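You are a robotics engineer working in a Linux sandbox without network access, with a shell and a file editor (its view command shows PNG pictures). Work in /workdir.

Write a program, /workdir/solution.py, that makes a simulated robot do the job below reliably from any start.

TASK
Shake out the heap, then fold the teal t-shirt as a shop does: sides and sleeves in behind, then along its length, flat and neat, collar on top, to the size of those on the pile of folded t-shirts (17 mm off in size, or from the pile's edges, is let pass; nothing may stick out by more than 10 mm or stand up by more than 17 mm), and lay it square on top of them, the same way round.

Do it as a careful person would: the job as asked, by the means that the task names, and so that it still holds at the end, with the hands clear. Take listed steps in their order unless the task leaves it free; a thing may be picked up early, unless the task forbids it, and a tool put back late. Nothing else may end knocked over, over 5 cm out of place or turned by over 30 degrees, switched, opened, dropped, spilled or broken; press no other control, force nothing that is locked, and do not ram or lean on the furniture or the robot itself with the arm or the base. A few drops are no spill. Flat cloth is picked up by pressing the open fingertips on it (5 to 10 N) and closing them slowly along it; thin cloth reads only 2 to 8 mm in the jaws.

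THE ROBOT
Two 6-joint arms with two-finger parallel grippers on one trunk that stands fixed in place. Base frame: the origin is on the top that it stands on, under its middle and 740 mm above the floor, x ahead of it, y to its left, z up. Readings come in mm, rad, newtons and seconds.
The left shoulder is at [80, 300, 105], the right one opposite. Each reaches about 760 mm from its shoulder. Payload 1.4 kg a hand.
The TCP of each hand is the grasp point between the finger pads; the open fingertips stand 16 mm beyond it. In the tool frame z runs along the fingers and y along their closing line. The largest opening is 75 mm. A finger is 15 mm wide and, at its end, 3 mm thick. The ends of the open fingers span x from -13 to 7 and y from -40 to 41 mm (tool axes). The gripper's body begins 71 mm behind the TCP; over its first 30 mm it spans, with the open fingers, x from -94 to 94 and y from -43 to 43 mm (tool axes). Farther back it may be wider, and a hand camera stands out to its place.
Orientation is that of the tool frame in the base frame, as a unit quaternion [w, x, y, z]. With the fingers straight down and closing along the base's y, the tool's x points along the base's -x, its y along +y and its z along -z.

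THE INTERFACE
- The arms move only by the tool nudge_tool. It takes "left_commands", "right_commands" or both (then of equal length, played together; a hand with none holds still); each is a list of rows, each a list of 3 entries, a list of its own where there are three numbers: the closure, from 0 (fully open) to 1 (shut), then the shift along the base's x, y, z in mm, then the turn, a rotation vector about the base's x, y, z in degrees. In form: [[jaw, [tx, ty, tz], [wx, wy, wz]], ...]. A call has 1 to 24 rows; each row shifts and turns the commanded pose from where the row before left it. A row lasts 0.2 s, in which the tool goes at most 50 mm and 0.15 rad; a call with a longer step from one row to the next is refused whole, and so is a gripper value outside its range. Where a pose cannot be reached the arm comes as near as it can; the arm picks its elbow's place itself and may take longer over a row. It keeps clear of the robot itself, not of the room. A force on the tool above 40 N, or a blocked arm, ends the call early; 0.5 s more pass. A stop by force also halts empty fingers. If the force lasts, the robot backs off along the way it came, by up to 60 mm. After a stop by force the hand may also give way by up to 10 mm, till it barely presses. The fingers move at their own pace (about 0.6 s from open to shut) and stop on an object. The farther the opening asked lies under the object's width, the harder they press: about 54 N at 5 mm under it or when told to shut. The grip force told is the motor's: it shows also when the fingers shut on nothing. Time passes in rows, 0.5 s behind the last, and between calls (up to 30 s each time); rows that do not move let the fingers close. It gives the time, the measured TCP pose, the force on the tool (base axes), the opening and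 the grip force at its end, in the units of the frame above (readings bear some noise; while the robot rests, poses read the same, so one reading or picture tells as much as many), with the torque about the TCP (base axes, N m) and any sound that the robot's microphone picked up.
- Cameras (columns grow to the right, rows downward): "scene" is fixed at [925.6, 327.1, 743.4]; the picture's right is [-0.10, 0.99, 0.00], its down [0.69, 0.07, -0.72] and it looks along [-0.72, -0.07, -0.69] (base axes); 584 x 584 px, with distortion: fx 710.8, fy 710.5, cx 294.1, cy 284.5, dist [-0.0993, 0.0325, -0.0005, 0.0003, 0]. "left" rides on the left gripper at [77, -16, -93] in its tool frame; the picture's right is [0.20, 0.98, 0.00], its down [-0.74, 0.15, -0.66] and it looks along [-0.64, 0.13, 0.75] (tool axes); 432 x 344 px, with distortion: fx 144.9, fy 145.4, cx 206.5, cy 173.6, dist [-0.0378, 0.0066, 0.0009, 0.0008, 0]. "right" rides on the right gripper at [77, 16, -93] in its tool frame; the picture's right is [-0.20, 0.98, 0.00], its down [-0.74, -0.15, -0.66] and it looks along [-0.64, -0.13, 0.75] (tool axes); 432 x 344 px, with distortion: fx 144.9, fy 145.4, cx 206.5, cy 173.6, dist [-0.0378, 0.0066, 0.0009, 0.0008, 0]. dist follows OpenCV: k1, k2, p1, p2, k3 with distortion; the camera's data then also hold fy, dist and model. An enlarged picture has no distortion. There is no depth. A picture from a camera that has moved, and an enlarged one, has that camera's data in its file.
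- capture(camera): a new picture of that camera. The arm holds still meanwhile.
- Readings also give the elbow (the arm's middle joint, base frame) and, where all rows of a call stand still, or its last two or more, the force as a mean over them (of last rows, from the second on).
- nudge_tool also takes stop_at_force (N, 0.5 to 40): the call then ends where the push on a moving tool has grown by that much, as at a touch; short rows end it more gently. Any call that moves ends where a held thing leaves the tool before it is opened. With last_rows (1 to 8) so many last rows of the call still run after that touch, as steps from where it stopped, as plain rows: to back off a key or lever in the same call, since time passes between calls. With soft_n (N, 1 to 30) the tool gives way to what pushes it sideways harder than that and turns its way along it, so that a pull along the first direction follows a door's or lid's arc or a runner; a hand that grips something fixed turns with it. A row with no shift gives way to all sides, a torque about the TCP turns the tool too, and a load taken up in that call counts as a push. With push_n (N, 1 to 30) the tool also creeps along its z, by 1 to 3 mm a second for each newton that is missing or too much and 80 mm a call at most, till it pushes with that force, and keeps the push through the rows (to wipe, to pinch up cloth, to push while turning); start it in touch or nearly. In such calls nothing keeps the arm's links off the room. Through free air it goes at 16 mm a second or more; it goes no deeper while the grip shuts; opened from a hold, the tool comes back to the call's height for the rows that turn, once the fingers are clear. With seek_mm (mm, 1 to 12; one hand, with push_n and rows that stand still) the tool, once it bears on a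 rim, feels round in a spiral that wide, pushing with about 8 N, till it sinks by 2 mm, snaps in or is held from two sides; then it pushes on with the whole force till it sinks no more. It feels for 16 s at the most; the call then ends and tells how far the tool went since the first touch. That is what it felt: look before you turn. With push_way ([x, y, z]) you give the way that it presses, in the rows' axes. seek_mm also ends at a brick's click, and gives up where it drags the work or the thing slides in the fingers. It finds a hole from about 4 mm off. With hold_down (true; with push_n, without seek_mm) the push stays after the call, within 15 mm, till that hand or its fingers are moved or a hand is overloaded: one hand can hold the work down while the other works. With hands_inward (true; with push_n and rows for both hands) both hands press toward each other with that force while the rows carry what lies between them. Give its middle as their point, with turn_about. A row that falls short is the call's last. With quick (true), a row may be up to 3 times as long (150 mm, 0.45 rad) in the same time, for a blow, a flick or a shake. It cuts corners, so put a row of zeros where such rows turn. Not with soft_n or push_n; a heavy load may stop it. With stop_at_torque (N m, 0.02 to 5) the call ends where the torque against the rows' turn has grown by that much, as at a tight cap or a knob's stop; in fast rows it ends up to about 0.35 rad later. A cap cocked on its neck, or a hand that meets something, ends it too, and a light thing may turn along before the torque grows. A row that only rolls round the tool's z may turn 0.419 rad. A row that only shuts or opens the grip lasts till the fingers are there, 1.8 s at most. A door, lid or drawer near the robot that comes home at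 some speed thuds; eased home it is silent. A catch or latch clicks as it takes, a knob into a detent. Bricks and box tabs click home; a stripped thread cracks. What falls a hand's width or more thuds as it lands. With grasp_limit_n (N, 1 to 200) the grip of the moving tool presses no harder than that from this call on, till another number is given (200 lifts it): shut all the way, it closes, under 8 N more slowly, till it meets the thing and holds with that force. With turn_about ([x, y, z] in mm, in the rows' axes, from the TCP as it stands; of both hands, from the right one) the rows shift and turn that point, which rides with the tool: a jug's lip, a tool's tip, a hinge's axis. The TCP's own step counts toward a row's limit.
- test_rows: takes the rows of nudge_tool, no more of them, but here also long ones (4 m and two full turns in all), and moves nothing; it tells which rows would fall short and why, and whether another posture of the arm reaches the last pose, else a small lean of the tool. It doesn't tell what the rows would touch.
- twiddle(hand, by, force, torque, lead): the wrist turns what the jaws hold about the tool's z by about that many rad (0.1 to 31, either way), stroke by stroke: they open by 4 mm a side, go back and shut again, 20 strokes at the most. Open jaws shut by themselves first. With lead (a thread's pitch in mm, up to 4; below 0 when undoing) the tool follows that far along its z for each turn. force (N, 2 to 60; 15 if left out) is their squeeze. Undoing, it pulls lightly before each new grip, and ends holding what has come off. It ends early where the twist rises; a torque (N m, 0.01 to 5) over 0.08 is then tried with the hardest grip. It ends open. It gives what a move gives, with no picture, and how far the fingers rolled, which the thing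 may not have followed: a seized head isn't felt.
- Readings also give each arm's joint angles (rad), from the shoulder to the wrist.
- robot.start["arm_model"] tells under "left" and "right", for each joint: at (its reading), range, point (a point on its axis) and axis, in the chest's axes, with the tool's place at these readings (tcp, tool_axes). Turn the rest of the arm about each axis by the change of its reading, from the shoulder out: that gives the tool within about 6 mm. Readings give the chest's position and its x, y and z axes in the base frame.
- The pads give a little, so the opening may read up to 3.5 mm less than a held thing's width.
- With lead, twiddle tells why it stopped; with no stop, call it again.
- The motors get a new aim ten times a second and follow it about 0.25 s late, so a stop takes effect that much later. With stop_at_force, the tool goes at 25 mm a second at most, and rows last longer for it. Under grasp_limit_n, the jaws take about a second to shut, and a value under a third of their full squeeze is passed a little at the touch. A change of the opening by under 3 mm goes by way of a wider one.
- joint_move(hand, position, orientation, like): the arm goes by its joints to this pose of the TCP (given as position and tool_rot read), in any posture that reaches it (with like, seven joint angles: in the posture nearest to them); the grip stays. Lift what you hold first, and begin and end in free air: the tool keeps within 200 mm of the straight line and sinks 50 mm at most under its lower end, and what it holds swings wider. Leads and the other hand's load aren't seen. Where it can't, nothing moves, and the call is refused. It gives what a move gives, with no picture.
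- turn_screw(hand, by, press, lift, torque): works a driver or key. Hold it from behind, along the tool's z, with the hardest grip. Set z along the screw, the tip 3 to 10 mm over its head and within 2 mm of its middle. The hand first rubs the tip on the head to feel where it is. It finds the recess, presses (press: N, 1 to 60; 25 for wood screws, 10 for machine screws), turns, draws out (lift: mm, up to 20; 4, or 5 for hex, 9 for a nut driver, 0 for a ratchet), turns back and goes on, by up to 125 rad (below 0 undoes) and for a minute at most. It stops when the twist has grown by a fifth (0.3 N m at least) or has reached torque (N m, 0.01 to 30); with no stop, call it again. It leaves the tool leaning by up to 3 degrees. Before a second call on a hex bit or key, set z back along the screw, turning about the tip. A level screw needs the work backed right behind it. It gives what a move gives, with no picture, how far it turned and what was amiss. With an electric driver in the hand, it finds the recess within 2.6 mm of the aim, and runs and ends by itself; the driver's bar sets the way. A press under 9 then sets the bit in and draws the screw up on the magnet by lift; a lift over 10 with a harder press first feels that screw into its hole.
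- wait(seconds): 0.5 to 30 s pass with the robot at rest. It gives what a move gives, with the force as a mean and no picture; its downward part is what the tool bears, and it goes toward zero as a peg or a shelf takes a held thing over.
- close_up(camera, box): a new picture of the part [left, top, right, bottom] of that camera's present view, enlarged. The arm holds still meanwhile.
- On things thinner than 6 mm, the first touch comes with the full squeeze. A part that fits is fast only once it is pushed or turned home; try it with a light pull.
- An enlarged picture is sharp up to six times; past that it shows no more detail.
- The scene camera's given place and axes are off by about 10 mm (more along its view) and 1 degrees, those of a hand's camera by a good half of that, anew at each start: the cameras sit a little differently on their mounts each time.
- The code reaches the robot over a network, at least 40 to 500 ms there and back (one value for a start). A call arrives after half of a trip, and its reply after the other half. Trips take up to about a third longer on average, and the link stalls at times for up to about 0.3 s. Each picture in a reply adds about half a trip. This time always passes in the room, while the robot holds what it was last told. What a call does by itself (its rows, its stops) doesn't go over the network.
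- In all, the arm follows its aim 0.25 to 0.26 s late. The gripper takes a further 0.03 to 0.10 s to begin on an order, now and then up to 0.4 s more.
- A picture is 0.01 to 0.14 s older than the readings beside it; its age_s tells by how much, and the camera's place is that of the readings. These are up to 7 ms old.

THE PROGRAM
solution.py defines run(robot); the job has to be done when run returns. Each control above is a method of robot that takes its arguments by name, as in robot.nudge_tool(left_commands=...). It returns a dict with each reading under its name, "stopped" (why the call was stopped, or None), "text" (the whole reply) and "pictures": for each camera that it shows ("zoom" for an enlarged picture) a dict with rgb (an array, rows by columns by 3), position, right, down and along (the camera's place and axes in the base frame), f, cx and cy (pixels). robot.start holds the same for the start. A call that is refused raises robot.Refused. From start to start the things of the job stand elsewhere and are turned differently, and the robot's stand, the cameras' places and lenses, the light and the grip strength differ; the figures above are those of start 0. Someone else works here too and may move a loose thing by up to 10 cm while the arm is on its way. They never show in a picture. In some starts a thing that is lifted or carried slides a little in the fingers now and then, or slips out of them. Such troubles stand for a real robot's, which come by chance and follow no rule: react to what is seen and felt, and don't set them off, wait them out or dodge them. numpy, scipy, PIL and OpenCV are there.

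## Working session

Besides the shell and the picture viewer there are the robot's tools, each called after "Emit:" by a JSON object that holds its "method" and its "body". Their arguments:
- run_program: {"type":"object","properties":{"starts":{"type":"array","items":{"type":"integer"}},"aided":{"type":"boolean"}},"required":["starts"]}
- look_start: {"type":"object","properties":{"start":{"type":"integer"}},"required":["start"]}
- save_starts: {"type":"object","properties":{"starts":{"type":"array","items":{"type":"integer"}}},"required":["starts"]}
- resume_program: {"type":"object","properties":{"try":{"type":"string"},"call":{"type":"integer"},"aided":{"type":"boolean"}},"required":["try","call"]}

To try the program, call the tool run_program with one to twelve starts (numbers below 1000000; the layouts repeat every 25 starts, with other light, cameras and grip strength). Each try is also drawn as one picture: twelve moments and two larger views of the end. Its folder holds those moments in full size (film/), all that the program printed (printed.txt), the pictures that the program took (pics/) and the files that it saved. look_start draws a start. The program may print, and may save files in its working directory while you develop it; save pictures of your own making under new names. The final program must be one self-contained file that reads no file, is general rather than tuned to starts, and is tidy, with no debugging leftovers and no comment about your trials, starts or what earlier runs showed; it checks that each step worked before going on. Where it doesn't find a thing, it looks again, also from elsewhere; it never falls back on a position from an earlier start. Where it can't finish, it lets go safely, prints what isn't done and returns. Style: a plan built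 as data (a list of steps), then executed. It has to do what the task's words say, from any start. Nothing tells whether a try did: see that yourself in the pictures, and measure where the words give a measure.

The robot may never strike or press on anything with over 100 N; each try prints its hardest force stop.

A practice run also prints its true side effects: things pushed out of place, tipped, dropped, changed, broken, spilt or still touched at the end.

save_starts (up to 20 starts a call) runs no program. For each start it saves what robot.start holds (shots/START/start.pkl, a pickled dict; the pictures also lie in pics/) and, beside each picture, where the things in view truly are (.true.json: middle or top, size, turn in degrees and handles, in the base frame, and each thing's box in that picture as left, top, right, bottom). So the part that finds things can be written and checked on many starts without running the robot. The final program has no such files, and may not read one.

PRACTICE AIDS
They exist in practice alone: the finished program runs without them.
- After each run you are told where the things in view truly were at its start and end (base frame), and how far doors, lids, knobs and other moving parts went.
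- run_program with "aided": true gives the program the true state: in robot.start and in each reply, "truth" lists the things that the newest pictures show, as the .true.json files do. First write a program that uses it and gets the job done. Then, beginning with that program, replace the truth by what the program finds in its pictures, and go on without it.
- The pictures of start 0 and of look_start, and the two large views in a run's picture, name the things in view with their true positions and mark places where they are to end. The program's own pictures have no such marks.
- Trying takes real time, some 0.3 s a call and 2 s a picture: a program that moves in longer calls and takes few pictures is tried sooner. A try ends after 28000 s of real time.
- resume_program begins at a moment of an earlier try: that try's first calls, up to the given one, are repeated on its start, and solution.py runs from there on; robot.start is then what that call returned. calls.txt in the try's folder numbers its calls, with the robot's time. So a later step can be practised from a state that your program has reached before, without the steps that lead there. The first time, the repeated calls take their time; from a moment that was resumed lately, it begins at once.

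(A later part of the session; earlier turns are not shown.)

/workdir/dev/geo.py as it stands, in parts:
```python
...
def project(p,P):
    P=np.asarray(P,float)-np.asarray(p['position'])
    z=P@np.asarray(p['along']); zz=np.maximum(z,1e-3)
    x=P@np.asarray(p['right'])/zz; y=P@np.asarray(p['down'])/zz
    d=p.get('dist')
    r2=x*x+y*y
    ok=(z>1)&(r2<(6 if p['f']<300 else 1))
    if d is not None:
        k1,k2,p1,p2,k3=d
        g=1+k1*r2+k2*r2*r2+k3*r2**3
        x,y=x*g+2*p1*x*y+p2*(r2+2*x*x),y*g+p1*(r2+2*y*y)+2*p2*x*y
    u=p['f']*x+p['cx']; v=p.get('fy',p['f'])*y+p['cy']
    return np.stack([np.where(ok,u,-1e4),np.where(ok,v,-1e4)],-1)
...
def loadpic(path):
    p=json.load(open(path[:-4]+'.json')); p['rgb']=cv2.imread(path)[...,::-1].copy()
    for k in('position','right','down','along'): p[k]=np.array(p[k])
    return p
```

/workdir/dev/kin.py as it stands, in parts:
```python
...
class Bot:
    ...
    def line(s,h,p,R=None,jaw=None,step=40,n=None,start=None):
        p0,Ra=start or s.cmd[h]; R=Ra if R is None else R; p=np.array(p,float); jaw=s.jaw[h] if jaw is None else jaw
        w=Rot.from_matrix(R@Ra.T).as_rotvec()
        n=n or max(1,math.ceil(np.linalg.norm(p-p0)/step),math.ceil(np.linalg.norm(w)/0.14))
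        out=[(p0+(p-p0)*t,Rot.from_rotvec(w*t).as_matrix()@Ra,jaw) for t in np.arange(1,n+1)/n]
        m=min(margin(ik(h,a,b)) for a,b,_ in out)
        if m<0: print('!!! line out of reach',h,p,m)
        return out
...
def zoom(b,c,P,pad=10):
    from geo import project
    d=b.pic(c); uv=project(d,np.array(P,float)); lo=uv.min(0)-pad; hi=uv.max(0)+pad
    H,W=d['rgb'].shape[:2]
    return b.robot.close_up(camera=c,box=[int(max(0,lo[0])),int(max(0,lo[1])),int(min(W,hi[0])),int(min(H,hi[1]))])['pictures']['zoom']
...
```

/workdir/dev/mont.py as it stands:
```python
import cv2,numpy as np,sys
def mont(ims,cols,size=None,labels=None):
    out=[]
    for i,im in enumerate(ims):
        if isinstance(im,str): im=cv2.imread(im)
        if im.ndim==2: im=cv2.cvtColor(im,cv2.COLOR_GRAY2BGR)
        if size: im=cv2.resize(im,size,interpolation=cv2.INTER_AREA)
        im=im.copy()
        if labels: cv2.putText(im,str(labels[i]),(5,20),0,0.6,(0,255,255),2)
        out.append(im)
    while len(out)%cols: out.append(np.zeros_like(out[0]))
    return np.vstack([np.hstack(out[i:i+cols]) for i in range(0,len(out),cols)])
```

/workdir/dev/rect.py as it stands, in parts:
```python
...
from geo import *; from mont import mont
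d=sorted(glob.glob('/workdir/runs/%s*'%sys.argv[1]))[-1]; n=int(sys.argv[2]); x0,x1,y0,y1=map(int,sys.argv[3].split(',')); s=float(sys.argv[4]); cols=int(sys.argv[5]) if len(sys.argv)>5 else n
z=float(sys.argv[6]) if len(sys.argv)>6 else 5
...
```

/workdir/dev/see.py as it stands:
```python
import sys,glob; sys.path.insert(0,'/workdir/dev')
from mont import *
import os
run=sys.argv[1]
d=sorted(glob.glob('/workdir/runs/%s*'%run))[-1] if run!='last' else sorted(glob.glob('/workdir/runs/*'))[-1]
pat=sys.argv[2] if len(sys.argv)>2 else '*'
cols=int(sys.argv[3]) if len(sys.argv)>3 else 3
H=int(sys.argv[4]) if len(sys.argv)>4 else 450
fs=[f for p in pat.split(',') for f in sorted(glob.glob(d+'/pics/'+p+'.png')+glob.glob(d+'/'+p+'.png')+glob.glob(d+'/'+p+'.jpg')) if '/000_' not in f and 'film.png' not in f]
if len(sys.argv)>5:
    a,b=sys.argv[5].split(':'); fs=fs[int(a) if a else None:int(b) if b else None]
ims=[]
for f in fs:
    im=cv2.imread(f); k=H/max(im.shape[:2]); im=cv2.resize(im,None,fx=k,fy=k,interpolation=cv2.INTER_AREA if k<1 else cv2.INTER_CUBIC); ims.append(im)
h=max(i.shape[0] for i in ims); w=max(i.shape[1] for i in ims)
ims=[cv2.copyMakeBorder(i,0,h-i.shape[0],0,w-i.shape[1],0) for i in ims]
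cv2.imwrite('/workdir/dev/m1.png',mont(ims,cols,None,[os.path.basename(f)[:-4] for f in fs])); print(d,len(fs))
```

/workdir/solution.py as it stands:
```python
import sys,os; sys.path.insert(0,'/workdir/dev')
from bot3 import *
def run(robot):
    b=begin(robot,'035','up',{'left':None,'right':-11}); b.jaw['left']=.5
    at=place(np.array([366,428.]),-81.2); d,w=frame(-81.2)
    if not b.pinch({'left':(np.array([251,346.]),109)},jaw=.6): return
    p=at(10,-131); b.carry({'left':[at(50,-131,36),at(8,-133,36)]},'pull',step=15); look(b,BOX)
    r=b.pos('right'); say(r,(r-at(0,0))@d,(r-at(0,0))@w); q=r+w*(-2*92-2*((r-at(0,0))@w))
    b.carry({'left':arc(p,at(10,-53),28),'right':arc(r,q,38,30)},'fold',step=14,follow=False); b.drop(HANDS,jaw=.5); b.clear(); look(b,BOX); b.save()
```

View /workdir/dev/m1.png

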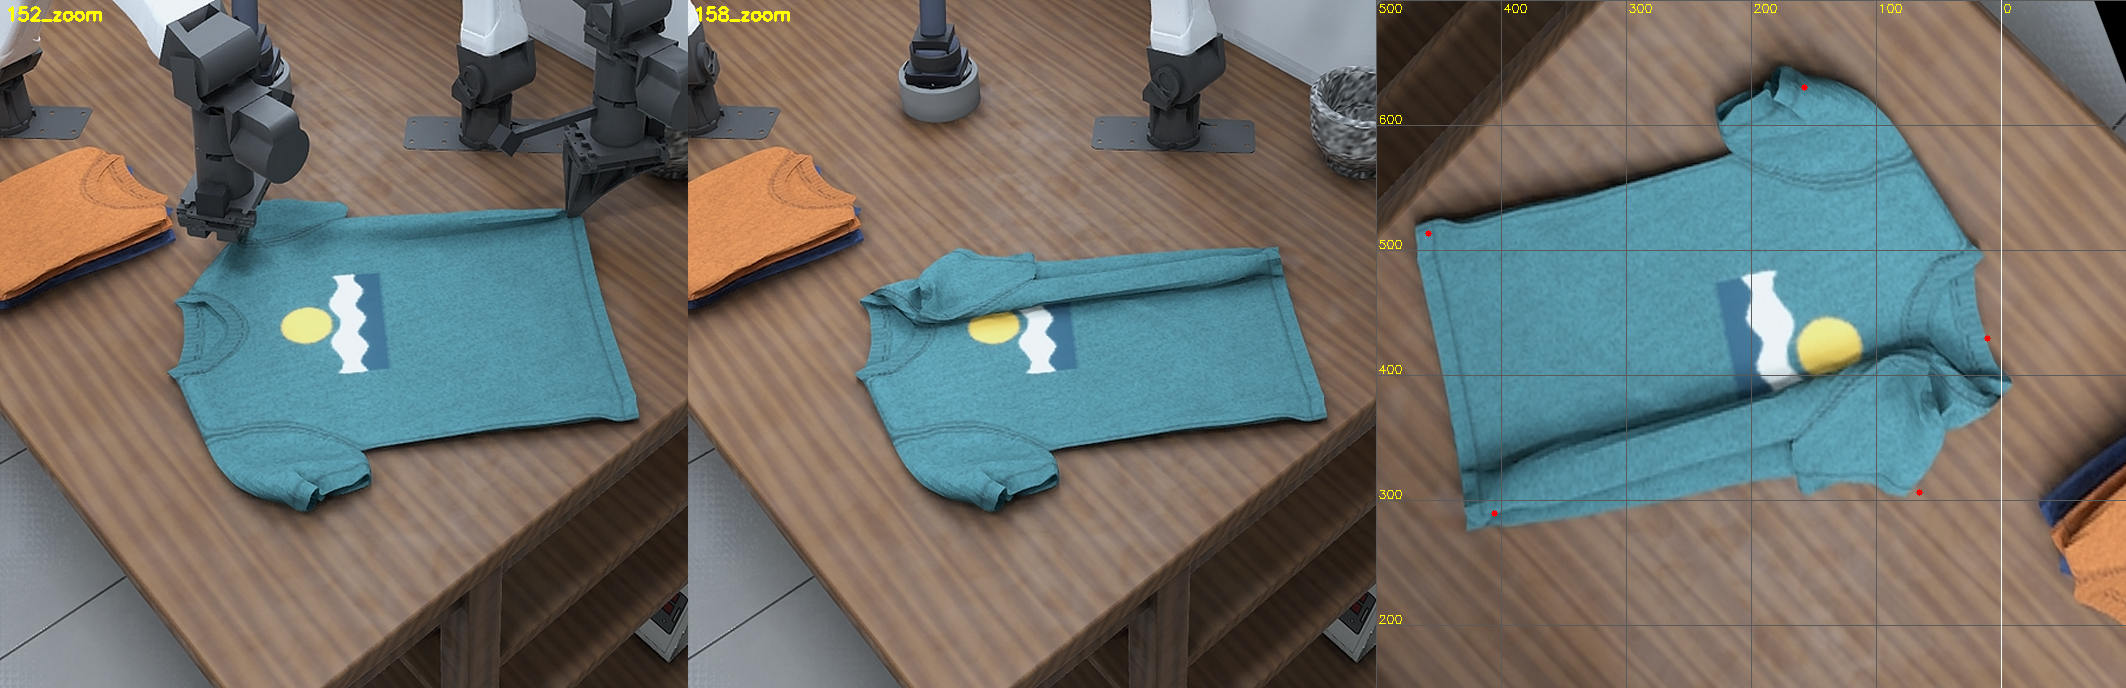

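```bash
cd /workdir; ls runs | tr '\n' ' '; grep -v '^  roll\|^  gap\|^jump\|^over\|^hover\|^up \|^clear' runs/033_start8/log.txt | cut -c1-170; python dev/see.py 033 '*zoom' 4 500 -4:; ls runs/033_start8; cat runs/033_start8/solution.py 2>/dev/null | head -30
```

```text
003_start24 004_start8 005_start8 006_start1 006_start12 006_start24 006_start8 007_start8 008_start8 009_start8 010_start8 011_start8 012_start8 013_start8 014_start8 015_start8 016_start12 016_start8 017_start12 017_start8 018_start8 019_start8 020_start8 021_start8 022_start8 023_start8 024_start8 025_start8 026_start8 027_start8 028_start8 029_start8 030_start8 031_start8 032_start8 033_start8 034_start8 035_start8 036_start8   stance {'left': array([-6., 33.])}
down t=222.2 r9 | l 647,242,17 e 10,-2,12 F 4,-1,6 op 33.4  
close t=224.3 r20 | l 649,241,18 e 13,-3,13 F 2,-2,5 op 4.4  
fold t=228.0 r28 | l 544,126,34 e 1,-2,8 F -5,3,1 op 4.4  
open t=229.1 r10 | l 543,126,32 e 0,-2,7 F -5,2,-1 op 37.2  
    [[[422,401,11],[205,188,2],[443,-33,1],[543,151,19]],[634,50,2],[[662,101,2],[422,401,11],[205,188,2],[457,-71,7]]] 0.71 40.0
  stance {'left': array([-39.,   0.])}
down t=242.8 r10 | l 419,379,17 e 2,-1,11 F 0,0,10 op 33.2  
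close t=243.9 r9 | l 421,381,17 e 3,1,11 F 0,-1,8 op 2.7  
fold t=246.9 r21 | l 330,343,24 e -1,1,-2 F 1,1,2 op 2.5  
open t=248.0 r9 | l 332,342,23 e 0,-1,-3 F 2,1,2 op 37.7  
    [[[321,358,19],[202,194,2],[443,-31,1],[539,166,15]],[632,59,2],[[457,-67,9],[657,109,4],[357,387,14],[202,194,2]]] 0.69 39.0
  stance {'left': array([-39.,   0.]), 'right': array([38.,  3.])}
down t=263.0 r13 | l 211,193,19 e -1,0,9 F -1,-1,11 op 33.6 | r 406,-26,20 e -3,-2,13 F 1,1,8 op 33.7  
close t=265.6 r25 | l 215,197,19 e 3,3,9 F 0,0,15 op 2.3 | r 405,-25,20 e -4,0,12 F -1,0,5 op 4.1  
fold t=269.3 r40 | l 259,252,26 e 0,0,0 F -1,-1,2 op 2.0 | r 505,107,32 e -8,2,0 F 1,0,0 op 3.6  
open t=270.4 r14 | l 261,252,24 e 3,0,-2 F 0,0,1 op 37.3 | r 510,110,30 e -3,5,-2 F 2,2,3 op 37.5  
    [[[310,341,18],[257,256,9],[553,114,13],[538,173,15]],[626,59,2],[[607,10,9],[654,108,3],[342,379,14],[239,215,13]]] 0.44 43.0
/workdir/runs/033_start8 4
calls.txt
film
film.png
log.pkl
log.txt
pics
printed.txt
solution.py
import sys,os; sys.path.insert(0,'/workdir/dev')
from bot3 import *
Z=np.array([0,0,1.]); BOX=[[x,y,0] for x in(130,660) for y in(-110,480)]
def frame(deg): a=math.radians(deg); d=np.array([math.cos(a),math.sin(a),0]); return d,np.array([-d[1],d[0],0])
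def arc(p,q,top,end=26):
    p=np.r_[p[:2],0]; q=np.r_[q[:2],0]
    return [p+(q-p)*(1-math.cos(t))/2+Z*(end+top*math.sin(t)) for t in np.linspace(0,math.pi,9)[1:]]
def run(robot):
    b=B3(robot); b.scene=pickle.load(open('/workdir/shots/8/start.pkl','rb'))['pictures']['scene']; b.sync()
    H=np.array([287,303.5,0]); N=np.array([617,40,0.]); a=math.degrees(math.atan2(*(N-H)[1::-1])); d,w=frame(a); at=lambda s,t:H+d*s+w*t
    if not b.pinch({'left':(at(310,172)[:2],None)},jaw=.55): return
    b.carry({'left':arc(at(310,172),at(310,22),65)},'fold',step=18); b.drop(['left'],jaw=.5); b.clear(); look(b,BOX)
    C=np.array(b.teal()['own_corners'],float); p=C[0]-w*20+d*10
    if not b.pinch({'left':(p[:2],a)},jaw=.55): return
    b.carry({'left':arc(p,at(10,58),38)},'fold',step=14); b.drop(['left'],jaw=.5); b.clear(); look(b,BOX)
    P={'left':at(10,-133),'right':at(300,-180)}
    if not b.pinch({'left':(P['left'][:2],a),'right':(P['right'][:2],None)},jaw=.55): return
    b.carry({'left':arc(P['left'],at(10,-58),38),'right':arc(P['right'],at(300,-14),70,32)},'fold',step=18,follow=False); b.drop(HANDS,jaw=.5); b.clear(); look(b,BOX); b.save()
```

View /workdir/dev/m1.png

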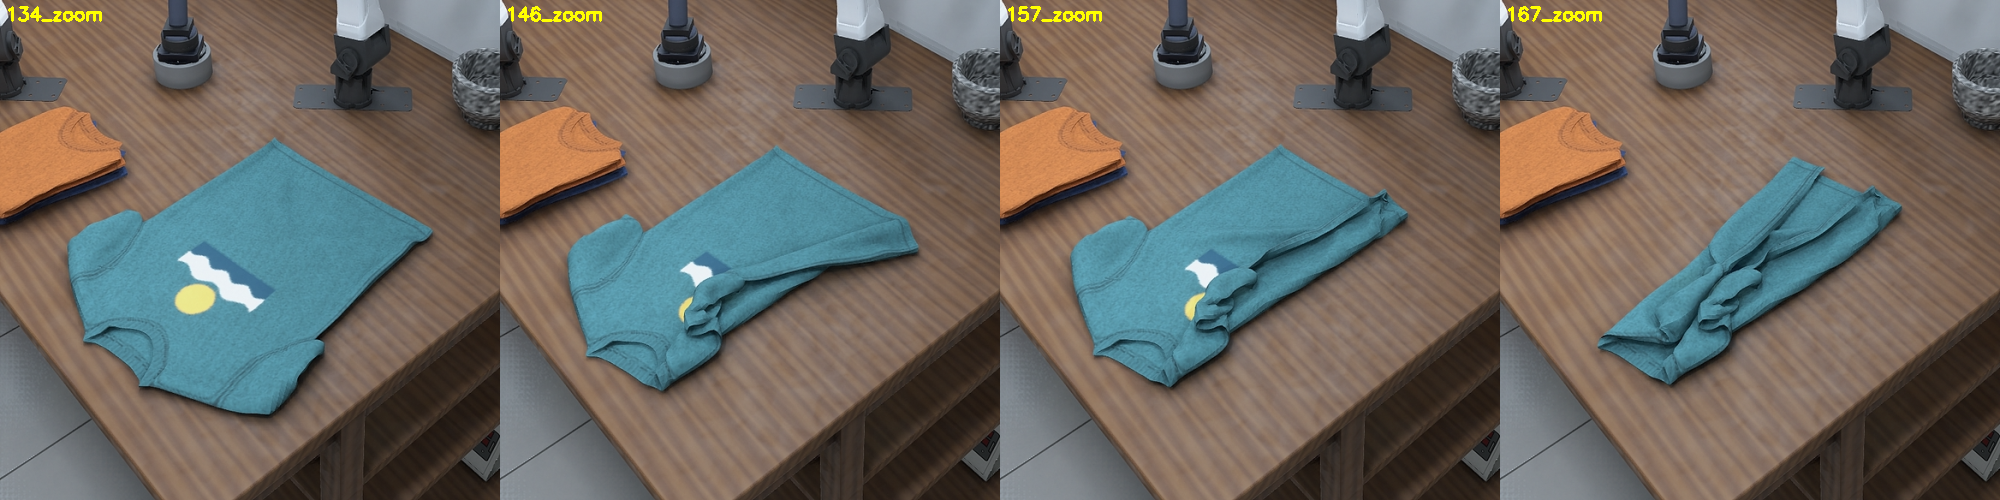

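```bash
cd /workdir; for r in 022 024 025 026; do echo "== $r"; sed -n '/def run/,$p' runs/${r}_start8/solution.py | cut -c1-260; grep -v '^  roll\|^  gap\|^jump\|^over\|^hover\|^up \|^clear' runs/${r}_start8/log.txt | cut -c1-150 | tail -12; done; python - <<'E'
import sys,glob,cv2; sys.path.insert(0,'dev')
from mont import mont
fs=sorted(glob.glob('runs/023_start8/pics/*zoom.png'))[-1:]+sorted(glob.glob('runs/025_start8/pics/*zoom.png'))[-4:]+sorted(glob.glob('runs/022_start8/pics/*zoom.png'))[-3:]
ims=[cv2.resize(cv2.imread(f),(480,480)) for f in fs]
cv2.imwrite('dev/m1.png',mont(ims,4,None,[f[5:8]+f[-13:-9] for f in fs]))
E
```

```text
== 022
def run(robot):
    b=B3(robot); b.scene=pickle.load(open('/workdir/shots/8/start.pkl','rb'))['pictures']['scene']; b.sync()
    P={'left':np.array([520,256.]),'right':np.array([333,244.])}
    if not b.pinch({h:(P[h],3) for h in P}): raise SystemExit
    Z=np.array([0,0,1.]); u=np.array([-.06,1,0]); G={h:np.r_[P[h],0] for h in P}
    b.carry({h:[G[h]+u*40+Z*120,G[h]+Z*230-u*30,G[h]+Z*290-u*120] for h in P},'lift',step=20); look(b)
    c=np.array([278,-161,42.]); a=math.radians(44); w=np.array([math.cos(a),math.sin(a),0]); u=np.array([-w[1],w[0],0]); S={'left':1,'right':-1}
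    at=lambda h,s,z:c+w*S[h]*96+u*s+Z*z
    b.carry({h:[at(h,125,275)] for h in P},'move',step=25,yaw={'left':-40,'right':45})
    box=[[x,y,z] for x in(130,430) for y in(-320,50) for z in (0,200)]; look(b,box)
    b.carry({h:[at(h,125,235),at(h,-80,60),at(h,-108,30)] for h in P},'lay',step=15); look(b,box)
    b.drop(HANDS,jaw=.5); b.play({'left':[np.array([0.3,-0.15,1.0,1.44,0,0])],'right':[np.array([0.18,-0.31,1.07,1.44,-0.2,1.95])]}); look(b,box)
    zoom(b,'right',[c+w*i*140+u*j*160 for i in(-1,1) for j in(-1,1)]); say(b.teal())
    b.save()
down t=260.4 r20 | l 524,253,16 e 4,-3,8 F -1,0,3 op 37.4 | r 339,255,31 e 6,11,23 F 0,1,6 op 37.3  
close t=262.4 r18 | l 526,253,16 e 6,-3,8 F 0,1,4 op 3.3 | r 338,256,30 e 6,12,22 F 1,-1,3 op 3.1  
lift t=267.2 r52 | l 527,134,283 e 0,-2,-7 F 3,-1,2 op 3.3 | r 345,126,298 e 4,2,8 F -3,-3,-4 op 3.1  
    [[[286,53,90],[553,93,78],[509,120,125],[363,92,109]],[428,146,59],[[557,82,81],[573,139,141],[310,167,117],[291,43,95]]] 0.18 283.0
move t=271.1 r31 | l 259,-6,314 e -1,-2,-3 F 0,-3,1 op 3.3 | r 125,-141,317 e 3,-3,0 F 0,2,1 op 3.1  
    [[[106,-211,111],[271,-47,106],[229,-29,151],[157,-141,135]],[175,-69,84],[[307,-45,142],[243,-1,299],[72,-106,149],[117,-214,114]]] 0.14 310.0
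lay t=277.1 r45 | l 419,-174,79 e -3,-2,7 F -3,2,0 op 3.3 | r 289,-299,71 e 5,6,-1 F 1,1,1 op 3.1  
    [[[151,-265,7],[300,-71,44],[310,-103,58],[194,-214,43]],[213,-99,48],[[432,-193,66],[312,-52,42],[137,-230,20],[267,-336,43]]] 0.37 77.0
open t=278.8 r11 | l 429,-175,82 e 7,-3,10 F -2,3,-1 op 37.2 | r 290,-301,70 e 6,5,-2 F 0,0,1 op 38.1  
 t=284.7 r6 | l 322,388,386 e -1,7,5 F 1,0,2 op 37.2 | r 298,-181,459 e -3,1,4 F 0,0,-1 op 38.1  
    [[[151,-264,6],[300,-70,43],[310,-102,57],[193,-212,42]],[212,-99,46],[[280,-346,28],[436,-185,50],[310,-51,41],[136,-231,18]]] 0.39 76.0
{'name': 'teal t-shirt', 'centre': [287.0, -200.0, 41.0], 'corners': [[280.0, -346.0, 28.0], [436.0, -185.0, 50.0], [310.0, -51.0, 41.0], [136.0, -231
== 024
def run(robot):
    b=B3(robot); b.scene=pickle.load(open('/workdir/shots/8/start.pkl','rb'))['pictures']['scene']; b.sync()
    Z=np.array([0,0,1.])
    P={'left':np.array([492,232.]),'right':np.array([329,224.])}
    if not b.pinch({'left':(P['left'],-60),'right':(P['right'],60)},jaw=.35,look=True): raise SystemExit
    u=np.array([-.03,1,0]); G={h:np.r_[P[h],0] for h in P}
    b.carry({h:[G[h]+u*10+Z*120,G[h]+Z*230-u*50,G[h]+Z*290-u*140] for h in P},'lift',step=20); look(b)
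    c=np.array([278,-161,42.]); a=math.radians(44); w=np.array([math.cos(a),math.sin(a),0]); u=np.array([-w[1],w[0],0]); S={'left':1,'right':-1}
    at=lambda h,s,z:c+w*S[h]*84+u*s+Z*z
    b.carry({h:[at(h,125,265)] for h in P},'move',step=25,yaw={'left':-40,'right':80})
    box=[[x,y,z] for x in(130,430) for y in(-320,50) for z in (0,200)]; look(b,box)
    b.carry({h:[at(h,125,225),at(h,-65,60),at(h,-93,30)] for h in P},'lay',step=15); look(b,box)
    b.drop(HANDS,jaw=.5); b.play({'left':[np.array([0.3,-0.15,1.0,1.44,0,0])],'right':[np.array([0.18,-0.31,1.07,1.44,-0.2,1.95])]}); look(b,box)
    zoom(b,'right',[c+w*i*140+u*j*160 for i in(-1,1) for j in(-1,1)]); say(b.teal())
    b.save()
  stance {'left': array([-60.,  30.]), 'right': array([60., 42.])}
== 025
def run(robot):
    b=B3(robot); b.scene=pickle.load(open('/workdir/shots/8/start.pkl','rb'))['pictures']['scene']; b.sync()
    Z=np.array([0,0,1.])
    P={'left':np.array([492,232.]),'right':np.array([329,224.])}
    if not b.pinch({'left':(P['left'],-60),'right':(P['right'],60)},jaw=.35,look=True): raise SystemExit
    u=np.array([-.03,1,0]); G={h:np.r_[P[h],0] for h in P}
    b.carry({h:[G[h]+u*10+Z*120,G[h]+Z*230-u*50,G[h]+Z*290-u*140] for h in P},'lift',step=20); look(b)
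    c=np.array([278,-161,42.]); a=math.radians(44); w=np.array([math.cos(a),math.sin(a),0]); u=np.array([-w[1],w[0],0]); S={'left':1,'right':-1}
    at=lambda h,s,z:c+w*S[h]*84+u*s+Z*z
    b.carry({h:[at(h,125,265)] for h in P},'move',step=25,yaw={'left':-40,'right':80})
    box=[[x,y,z] for x in(130,430) for y in(-320,50) for z in (0,200)]; look(b,box)
    b.carry({h:[at(h,125,225),at(h,-65,60),at(h,-93,30)] for h in P},'lay',step=15); look(b,box)
    b.drop(HANDS,jaw=.5); b.play({'left':[np.array([0.3,-0.15,1.0,1.44,0,0])],'right':[np.array([0.18,-0.31,1.07,1.44,-0.2,1.95])]}); look(b,box)
    zoom(b,'right',[c+w*i*140+u*j*160 for i in(-1,1) for j in(-1,1)]); say(b.teal())
    b.save()
down t=264.6 r9 | l 494,232,19 e 2,0,6 F 0,0,4 op 48.8 | r 331,229,31 e 2,5,16 F 0,1,2 op 48.3  
close t=267.0 r20 | l 494,231,18 e 2,-1,6 F -1,0,6 op 2.6 | r 335,230,32 e 6,6,16 F 0,-1,3 op 3.6  
lift t=272.9 r42 | l 489,92,297 e -7,0,7 F -3,2,-2 op 2.5 | r 338,82,284 e 4,-2,-6 F 1,2,0 op 3.6  
    [[[363,82,46],[534,51,86],[469,105,125],[395,110,130]],[411,135,107],[[533,42,99],[541,141,142],[312,160,137],[332,67,228]]] 0.16 297.0
move t=276.6 r25 | l 251,-19,302 e 0,-6,-5 F 2,-3,2 op 2.5 | r 133,-128,310 e 3,2,3 F 0,0,1 op 3.4  
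    [[[124,-162,84],[306,-41,86],[222,-32,121],[175,-99,142]],[159,-63,111],[[306,-41,86],[253,33,144],[72,-91,152],[140,-188,95]]] 0.16 303.0
lay t=282.6 r45 | l 403,-175,84 e 0,-5,12 F -2,0,1 op 2.5 | r 288,-280,72 e 6,6,0 F 0,1,3 op 3.4  
    [[[130,-236,2],[295,-40,33],[271,-75,55],[233,-173,54]],[204,-111,43],[[279,-317,56],[417,-136,54],[311,-28,39],[129,-235,12]]] 0.35 80.0
open t=284.1 r16 | l 408,-171,80 e 5,-1,8 F -3,4,-1 op 37.5 | r 293,-281,73 e 11,5,1 F 0,0,2 op 37.6  
 t=290.8 r7 | l 324,384,381 e 0,3,0 F 0,0,2 op 37.5 | r 304,-182,454 e 2,-1,0 F 0,0,-2 op 37.5  
    [[[131,-237,2],[294,-40,33],[271,-75,55],[231,-172,51]],[204,-110,43],[[282,-320,49],[417,-123,43],[310,-28,38],[130,-237,12]]] 0.36 81.0
{'name': 'teal t-shirt', 'centre': [286.0, -180.0, 47.0], 'corners': [[282.0, -320.0, 49.0], [417.0, -123.0, 43.0], [310.0, -28.0, 38.0], [130.0, -237
== 026
def run(robot):
    b=B3(robot); b.scene=pickle.load(open('/workdir/shots/8/start.pkl','rb'))['pictures']['scene']; b.sync()
    b.jump('left',ik('left',[360,190,100],ori(0,0)))
    trial(b,[362,190],0,.5,-8)
    trial(b,[345,25],-90,.5,8)
    trial(b,[490,235],-90,.5,-5)
    trial(b,[355,350],0,.5,-8)
    trial(b,[490,330],-90,.4,6,side=15,slow=4)
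    trial(b,[338,110],-90,.4,6,side=-15,slow=4)
    b.save()
TRIAL [490, 330] -90 0.4 6 15 0 4
down t=308.2 r9 | l 520,328,19 e 30,-2,6 F 6,0,6 op 44.8  
close t=309.8 r6 | l 519,328,16 e 29,-2,10 F 5,-1,6 op 0.0  
lift t=311.1 r2 | l 560,327,64 e 70,-3,0 F -4,0,0 op 0.0  
    [[[350,18,2],[492,33,2],[388,349,1],[433,335,5]],[389,412,2],[[506,32,13],[507,410,9],[319,400,9],[314,16,14]]] 0.51 31.0
    [[[350,18,2],[492,33,2],[388,349,1],[433,335,5]],[389,412,2],[[506,32,13],[507,410,9],[319,400,9],[314,16,14]]] 0.51 31.0
TRIAL [338, 110] -90 0.4 6 -15 0 4
down t=318.6 r8 | l 340,108,25 e 2,-2,12 F -2,0,11 op 45.0  
close t=320.7 r14 | l 343,106,19 e 5,-4,13 F -3,0,10 op 2.4  
lift t=322.1 r9 | l 342,107,62 e 4,-3,-3 F 0,0,-3 op 2.5  
    [[[349,15,2],[492,33,2],[388,349,1],[433,335,5]],[390,412,2],[[506,32,13],[508,409,9],[319,400,9],[318,18,32]]] 0.49 55.0
    [[[346,17,2],[492,33,2],[388,349,1],[433,335,5]],[390,412,2],[[506,32,13],[508,409,9],[319,400,9],[314,21,32]]] 0.49 54.0
```

View /workdir/dev/m1.png

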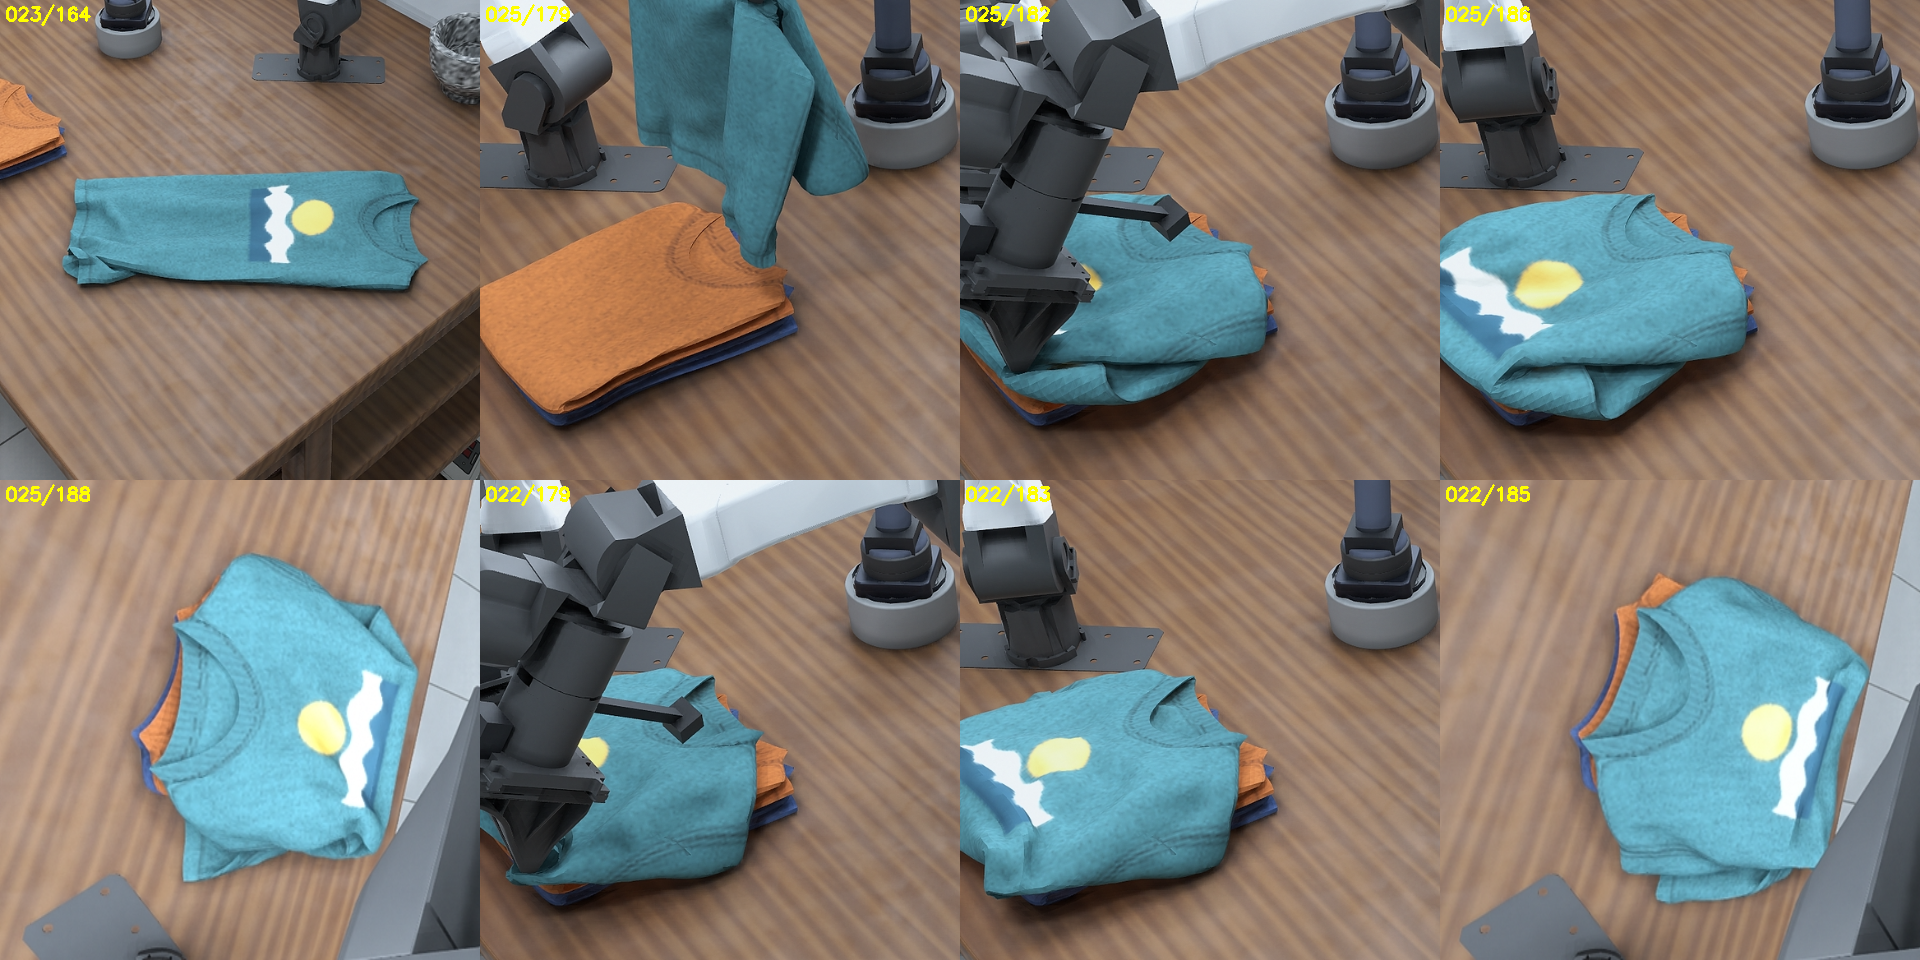

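```bash
cd /workdir; python - <<'E'
import json,numpy as np,cv2,math
ims=[]
for n in range(25):
    T=json.load(open(f'shots/{n}/pics/000_scene.true.json'))['things']
    for c in('right','left'):
        T+= [t for t in json.load(open(f'shots/{n}/pics/000_{c}.true.json'))['things'] if t['name'] not in [u['name'] for u in T]]
    P=sorted([t for t in T if 'folded' in t['name']],key=lambda t:-t['centre'][2]); s=[t for t in T if 'teal' in t['name']][0]
    print(n,[(t['name'].split()[1],t['centre'],t['yaw'],t['size']) for t in P][:1],len(P),s['centre'],s['top_z'],s['neck'],[t['name'] for t in T if 'shirt' not in t['name']])
    im=np.full((260,260,3),255,np.uint8); f=lambda p:(int((550-p[1])/4),int((800-p[0])/4))
    cv2.circle(im,f((0,0)),11,(0,0,0),-1)
    for y in(300,-300): cv2.circle(im,f((60,y)),10,(90,90,90),-1)
    cv2.polylines(im,[np.array([f((440,550)),f((820,170)),f((160,-490))])],False,(0,0,0))
    t=P[0]; a=math.radians(t['yaw']); w=np.array([math.cos(a),math.sin(a)]); u=np.array([-w[1],w[0]]); c=np.array(t['centre'][:2])
    cv2.fillPoly(im,[np.array([f(c+w*94*i+u*115*j) for i,j in((-1,-1),(1,-1),(1,1),(-1,1))])],(0,140,255)); cv2.circle(im,f(c+u*100),5,(0,0,200),-1)
    cv2.putText(im,str(n),(3,15),0,.5,(0,0,0)); ims.append(im)
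ims+= [np.zeros_like(im)]*3
cv2.imwrite('dev/m1.png',np.vstack([np.hstack(ims[i*7:i*7+7]) for i in range(4)]))
E
```

```text
0 [('orange', [248.0, -123.0, 31.0], 37.0, [189.0, 229.0, 21.0])] 2 [490.0, 146.0, 32.0] 111.0 [533.0, 71.0, 5.0] ['lid', 'pickle crock', 'stone mortar']
1 [('orange', [254.0, -185.0, 31.0], 35.0, [189.0, 229.0, 21.0])] 2 [472.0, 137.0, 32.0] 111.0 [429.0, 212.0, 5.0] ['lid', 'pickle crock', 'stone mortar']
2 [('orange', [259.0, -157.0, 31.0], 23.0, [189.0, 229.0, 21.0])] 2 [490.0, 146.0, 32.0] 111.0 [533.0, 71.0, 5.0] ['lid', 'pickle crock', 'stone mortar']
3 [('orange', [255.0, -192.0, 31.0], 42.0, [189.0, 229.0, 21.0])] 2 [490.0, 146.0, 32.0] 111.0 [533.0, 71.0, 5.0] []
4 [('orange', [257.0, -171.0, 31.0], 60.0, [189.0, 229.0, 21.0])] 2 [490.0, 146.0, 32.0] 111.0 [533.0, 71.0, 5.0] ['stone mortar']
5 [('orange', [270.0, -171.0, 31.0], 56.0, [189.0, 229.0, 21.0])] 2 [490.0, 146.0, 32.0] 111.0 [533.0, 71.0, 5.0] ['lid', 'pickle crock', 'stone mortar']
6 [('orange', [267.0, -187.0, 31.0], 50.0, [189.0, 229.0, 21.0])] 2 [490.0, 146.0, 32.0] 111.0 [533.0, 71.0, 5.0] ['lid', 'pickle crock', 'stone mortar']
7 [('orange', [211.0, -103.0, 31.0], 57.0, [189.0, 229.0, 21.0])] 2 [472.0, 137.0, 32.0] 111.0 [429.0, 212.0, 5.0] ['pickle crock', 'stone mortar']
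8 [('orange', [278.0, -161.0, 31.0], 44.0, [189.0, 229.0, 21.0])] 2 [490.0, 146.0, 32.0] 111.0 [533.0, 71.0, 5.0] ['lid', 'pickle crock', 'stone mortar']
9 [('orange', [204.0, -88.0, 31.0], 55.0, [189.0, 229.0, 21.0])] 2 [490.0, 146.0, 32.0] 111.0 [533.0, 71.0, 5.0] ['lid', 'pickle crock', 'stone mortar']
10 [('orange', [256.0, -133.0, 31.0], 53.0, [189.0, 229.0, 21.0])] 2 [490.0, 146.0, 32.0] 111.0 [533.0, 71.0, 5.0] ['pickle crock', 'stone mortar']
11 [('orange', [262.0, -156.0, 31.0], 39.0, [189.0, 229.0, 21.0])] 2 [472.0, 137.0, 32.0] 111.0 [429.0, 212.0, 5.0] ['lid', 'pickle crock', 'stone mortar']
12 [('orange', [208.0, -90.0, 31.0], 48.0, [189.0, 229.0, 21.0])] 2 [490.0, 146.0, 32.0] 111.0 [533.0, 71.0, 5.0] ['lid', 'pickle crock', 'stone mortar']
13 [('orange', [253.0, -120.0, 31.0], 73.0, [189.0, 229.0, 21.0])] 2 [472.0, 137.0, 32.0] 111.0 [429.0, 212.0, 5.0] ['lid', 'pickle crock', 'stone mortar']
14 [('orange', [250.0, -169.0, 31.0], 60.0, [189.0, 229.0, 21.0])] 2 [490.0, 146.0, 32.0] 111.0 [533.0, 71.0, 5.0] ['lid', 'pickle crock', 'stone mortar']
15 [('orange', [222.0, -110.0, 31.0], 21.0, [189.0, 229.0, 21.0])] 2 [490.0, 146.0, 32.0] 111.0 [533.0, 71.0, 5.0] ['lid', 'pickle crock', 'stone mortar']
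16 [('orange', [219.0, -107.0, 31.0], 38.0, [189.0, 229.0, 21.0])] 2 [490.0, 146.0, 32.0] 111.0 [533.0, 71.0, 5.0] ['lid', 'pickle crock', 'stone mortar']
17 [('orange', [242.0, -122.0, 31.0], 15.0, [189.0, 229.0, 21.0])] 2 [490.0, 146.0, 32.0] 111.0 [533.0, 71.0, 5.0] ['stone mortar']
18 [('orange', [226.0, -106.0, 31.0], 45.0, [189.0, 229.0, 21.0])] 2 [490.0, 146.0, 32.0] 111.0 [533.0, 71.0, 5.0] ['lid', 'pickle crock', 'stone mortar']
19 [('orange', [258.0, -188.0, 31.0], 56.0, [189.0, 229.0, 21.0])] 2 [490.0, 146.0, 32.0] 111.0 [533.0, 71.0, 5.0] ['lid', 'pickle crock', 'stone mortar']
20 [('orange', [255.0, -186.0, 31.0], 45.0, [189.0, 229.0, 21.0])] 2 [472.0, 137.0, 32.0] 111.0 [429.0, 212.0, 5.0] ['lid', 'pickle crock', 'stone mortar']
21 [('orange', [211.0, -88.0, 31.0], 47.0, [189.0, 229.0, 21.0])] 2 [472.0, 137.0, 32.0] 111.0 [429.0, 212.0, 5.0] ['lid', 'pickle crock', 'stone mortar']
22 [('orange', [245.0, -135.0, 31.0], 32.0, [189.0, 229.0, 21.0])] 2 [490.0, 146.0, 32.0] 111.0 [533.0, 71.0, 5.0] ['lid', 'pickle crock', 'stone mortar']
23 [('orange', [251.0, -115.0, 31.0], 77.0, [189.0, 229.0, 21.0])] 2 [472.0, 137.0, 32.0] 111.0 [429.0, 212.0, 5.0] ['lid', 'pickle crock', 'stone mortar']
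24 [('orange', [244.0, 195.0, 31.0], -83.0, [189.0, 229.0, 21.0])] 2 [163.0, -131.0, 32.0] 111.0 [247.0, -153.0, 5.0] ['lid', 'pickle crock', 'stone mortar']
```

View /workdir/dev/m1.png

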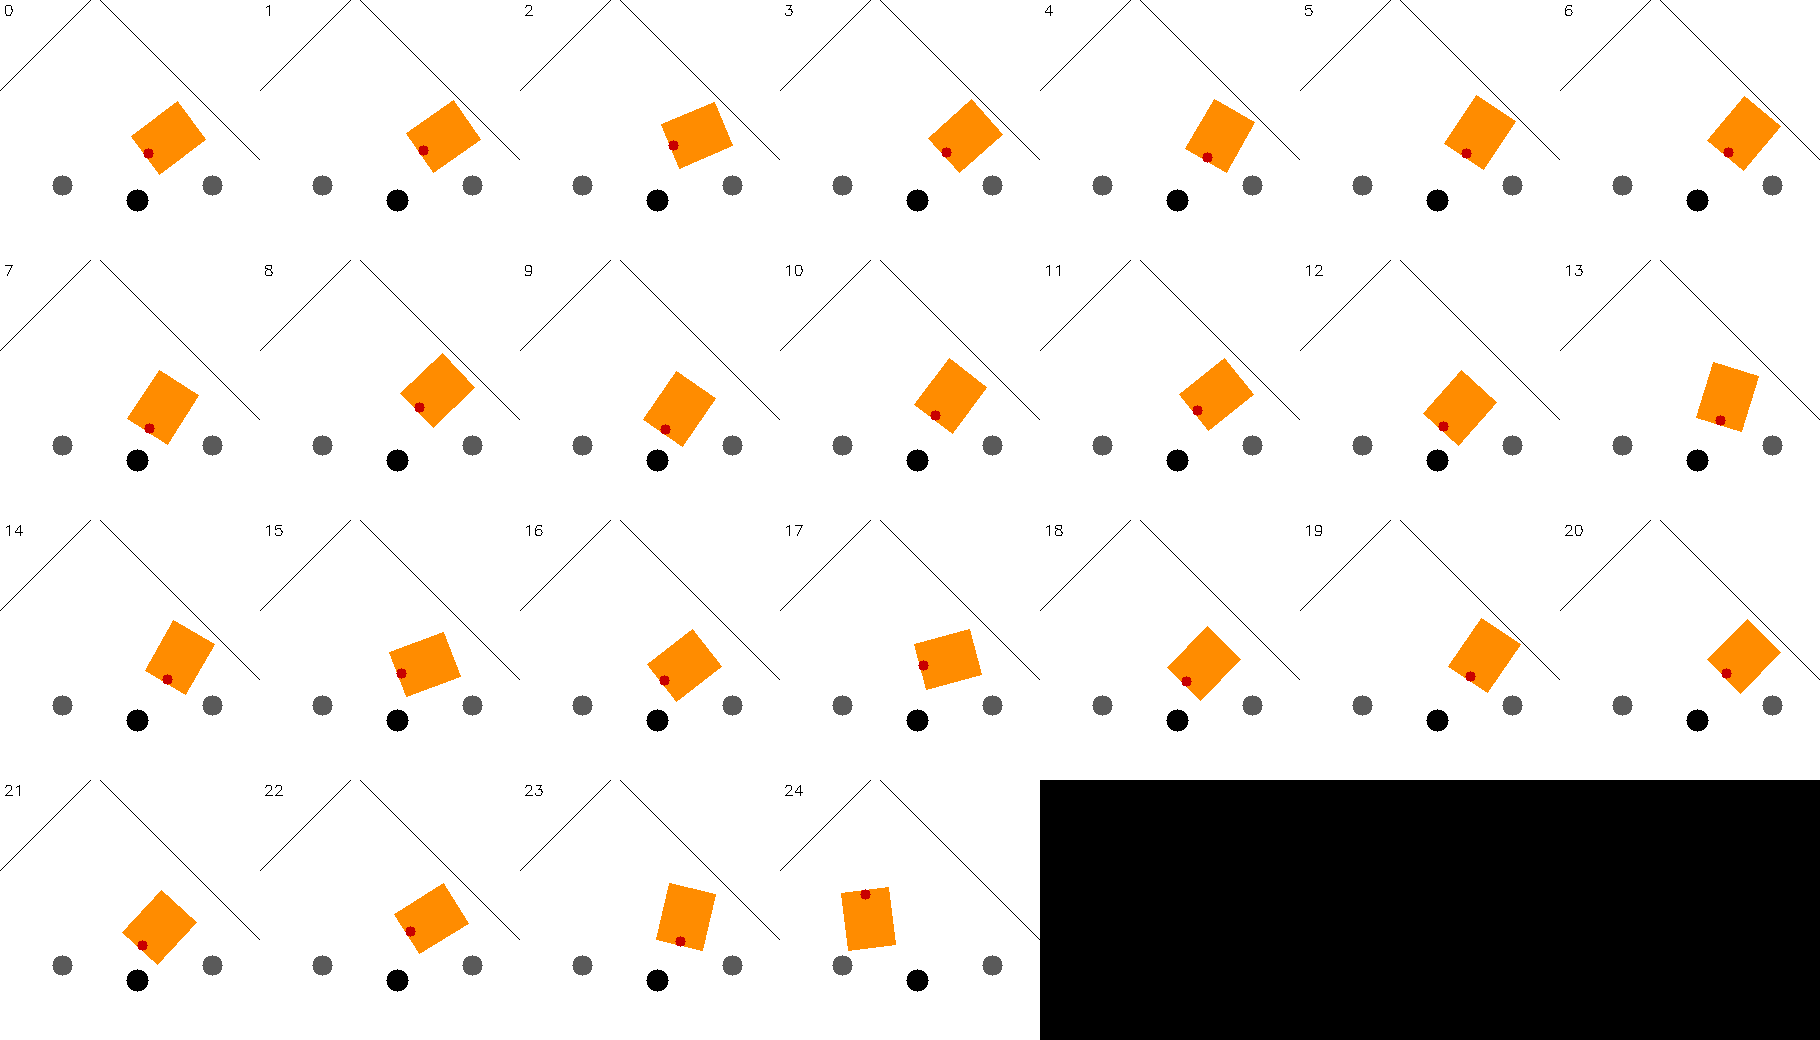

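```bash
cd /workdir; sed -n '1,/def run/p' runs/026_start8/solution.py | cut -c1-240; grep -v '^  roll\|^  gap\|^jump\|^over\|^hover\|^up \|^clear\|^    \[' runs/026_start8/log.txt | cut -c1-120; grep -h '^close\|^pinch' runs/0{0,1,2}*/log.txt | grep -o 'op [0-9.]*' | sort -k2 -n | uniq -c | tail -25 | tr '\n' ';'
```

```text
import sys,os; sys.path.insert(0,'/workdir/dev')
from bot3 import *
def trial(b,xy,yaw,jaw,deep,side=0,anchor=0,slow=1):
    h='left'; R=ori(yaw,0)@rx(math.radians(side)); y=R[:,1].copy(); y[2]=0
    at=lambda z,s=0:ik(h,np.r_[xy,z]+y*s,R)
    e=abs(math.sin(math.radians(side)))*(37.5*(1-jaw)+3)
    say('TRIAL',xy,yaw,jaw,deep,side,anchor,slow)
    b.play({h:[(at(68),jaw)]},'over')
    b.play({h:[at(z+e) for z in np.r_[45,32,np.linspace(25,deep,2+int((25-deep)/6))]]},'down')
    if side or anchor or slow>1: b.play({h:[(at(deep+e*(1-t),anchor*t),jaw+(1-jaw)*t) for t in np.arange(1,slow+1)/slow]},'close')
    else: b.play({h:[(b.q[h],1)]},'close')
    b.play({h:[at(z,anchor) for z in(30,50,65)]},'lift'); info(b)
    look(b,[[xy[0]+i,xy[1]+j,z] for i in(-70,70) for j in(-90,90) for z in(0,90)])
    b.play({h:[at(40),at(24),(at(24),.5),(at(24),.5),(at(24),.5),at(50),at(68)]},'up')
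def run(robot):
TRIAL [362, 190] 0 0.5 -8 0 0 1
down t=260.1 r11 | l 362,189,19 e 0,-1,27 F 0,1,19 op 37.7  
close t=266.0 r45 | l 362,189,18 e 0,-1,26 F 0,0,19 op 3.6  
lift t=267.6 r14 | l 367,190,62 e 5,0,-3 F 0,0,-2 op 3.3  
TRIAL [345, 25] -90 0.5 8 0 0 1
down t=275.4 r7 | l 344,23,23 e -1,-2,15 F 0,-1,10 op 37.3  
close t=277.1 r12 | l 347,24,22 e 2,-1,14 F 0,-2,11 op 3.3  
lift t=278.6 r10 | l 347,22,64 e 2,-3,-2 F -1,0,-1 op 2.4  
TRIAL [490, 235] -90 0.5 -5 0 0 1
down t=286.0 r12 | l 491,235,18 e 1,0,23 F 1,-3,14 op 37.8  
close t=287.1 r11 | l 491,236,18 e 1,1,23 F -1,0,12 op 3.5  
lift t=288.5 r10 | l 492,234,64 e 2,-1,-1 F -1,0,0 op 3.4  
TRIAL [355, 350] 0 0.5 -8 0 0 1
down t=296.7 r12 | l 354,350,18 e 0,0,26 F -1,0,21 op 37.5  
close t=298.9 r17 | l 355,346,18 e 0,-4,26 F 1,0,21 op 4.8  
lift t=300.4 r12 | l 357,352,61 e 2,2,-4 F -1,-1,-2 op 4.7  
TRIAL [490, 330] -90 0.4 6 15 0 4
down t=308.2 r9 | l 520,328,19 e 30,-2,6 F 6,0,6 op 44.8  
close t=309.8 r6 | l 519,328,16 e 29,-2,10 F 5,-1,6 op 0.0  
lift t=311.1 r2 | l 560,327,64 e 70,-3,0 F -4,0,0 op 0.0  
TRIAL [338, 110] -90 0.4 6 -15 0 4
down t=318.6 r8 | l 340,108,25 e 2,-2,12 F -2,0,11 op 45.0  
close t=320.7 r14 | l 343,106,19 e 5,-4,13 F -3,0,10 op 2.4  
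lift t=322.1 r9 | l 342,107,62 e 4,-3,-3 F 0,0,-3 op 2.5  
      6 op 0.0;      1 op 1.1;      1 op 1.7;      1 op 1.9;      1 op 2.3;      1 op 2.4;      1 op 2.6;      3 op 2.7;      1 op 2.8;      1 op 2.9;      2 op 3.0;      4 op 3.1;      3 op 3.3;      2 op 3.5;      3 op 3.6;      1 op 4.2;      1 op 4.8;      1 op 5.7;      1 op 5.9;      1 op 8.5;
```

```bash
cd /workdir; cat > dev/srect.py <<'E'
# zooms of a run, rectified in a turned frame: srect.py RUN a:b x,y,deg [z] [s0,s1,t0,t1] [scale]
import sys,glob,math; sys.path.insert(0,'/workdir/dev')
from geo import *; from mont import mont
d=sorted(glob.glob('/workdir/runs/%s*'%sys.argv[1].replace('last','')))[-1]; a,b=[int(v) if v else None for v in sys.argv[2].split(':')]
x,y,deg=map(float,sys.argv[3].split(',')); z=float(sys.argv[4]) if len(sys.argv)>4 else 8
s0,s1,t0,t1=map(int,(sys.argv[5] if len(sys.argv)>5 else '-40,470,-250,250').split(',')); k=float(sys.argv[6]) if len(sys.argv)>6 else 1
D=np.array([math.cos(math.radians(deg)),math.sin(math.radians(deg)),0]); W=np.array([-D[1],D[0],0]); ims=[]
for f in sorted(glob.glob(d+'/pics/*zoom.png'))[a:b]:
    p=loadpic(f)
    if p['position'][2]>600: p['position']=p['position']+[8,24,0]
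    S,T=np.meshgrid(np.arange(s1,s0,-k),np.arange(t1,t0,-k),indexing='ij'); uv=project(p,np.array([x,y,z])+S[...,None]*D+T[...,None]*W).astype(np.float32)
    im=cv2.remap(np.ascontiguousarray(p['rgb'][...,::-1]),uv[...,0],uv[...,1],cv2.INTER_LINEAR); ov=im.copy()
    for s in range(-500,600,50): r=int((s1-s)/k); cv2.line(ov,(0,r),(2000,r),(255,255,255),1); cv2.putText(im,str(s),(2,r-2),0,.35,(0,255,255))
    for t in range(-500,600,50): c=int((t1-t)/k); cv2.line(ov,(c,0),(c,2000),(255,255,255),1); cv2.putText(im,str(t),(c+2,10),0,.35,(0,255,255))
    ims.append(cv2.addWeighted(im,.8,ov,.2,0))
cv2.imwrite('/workdir/dev/m1.png',mont(ims,min(len(ims),4)))
E
python dev/srect.py 033 0: 287,303.5,-38.6
```

```text
(no output)
```

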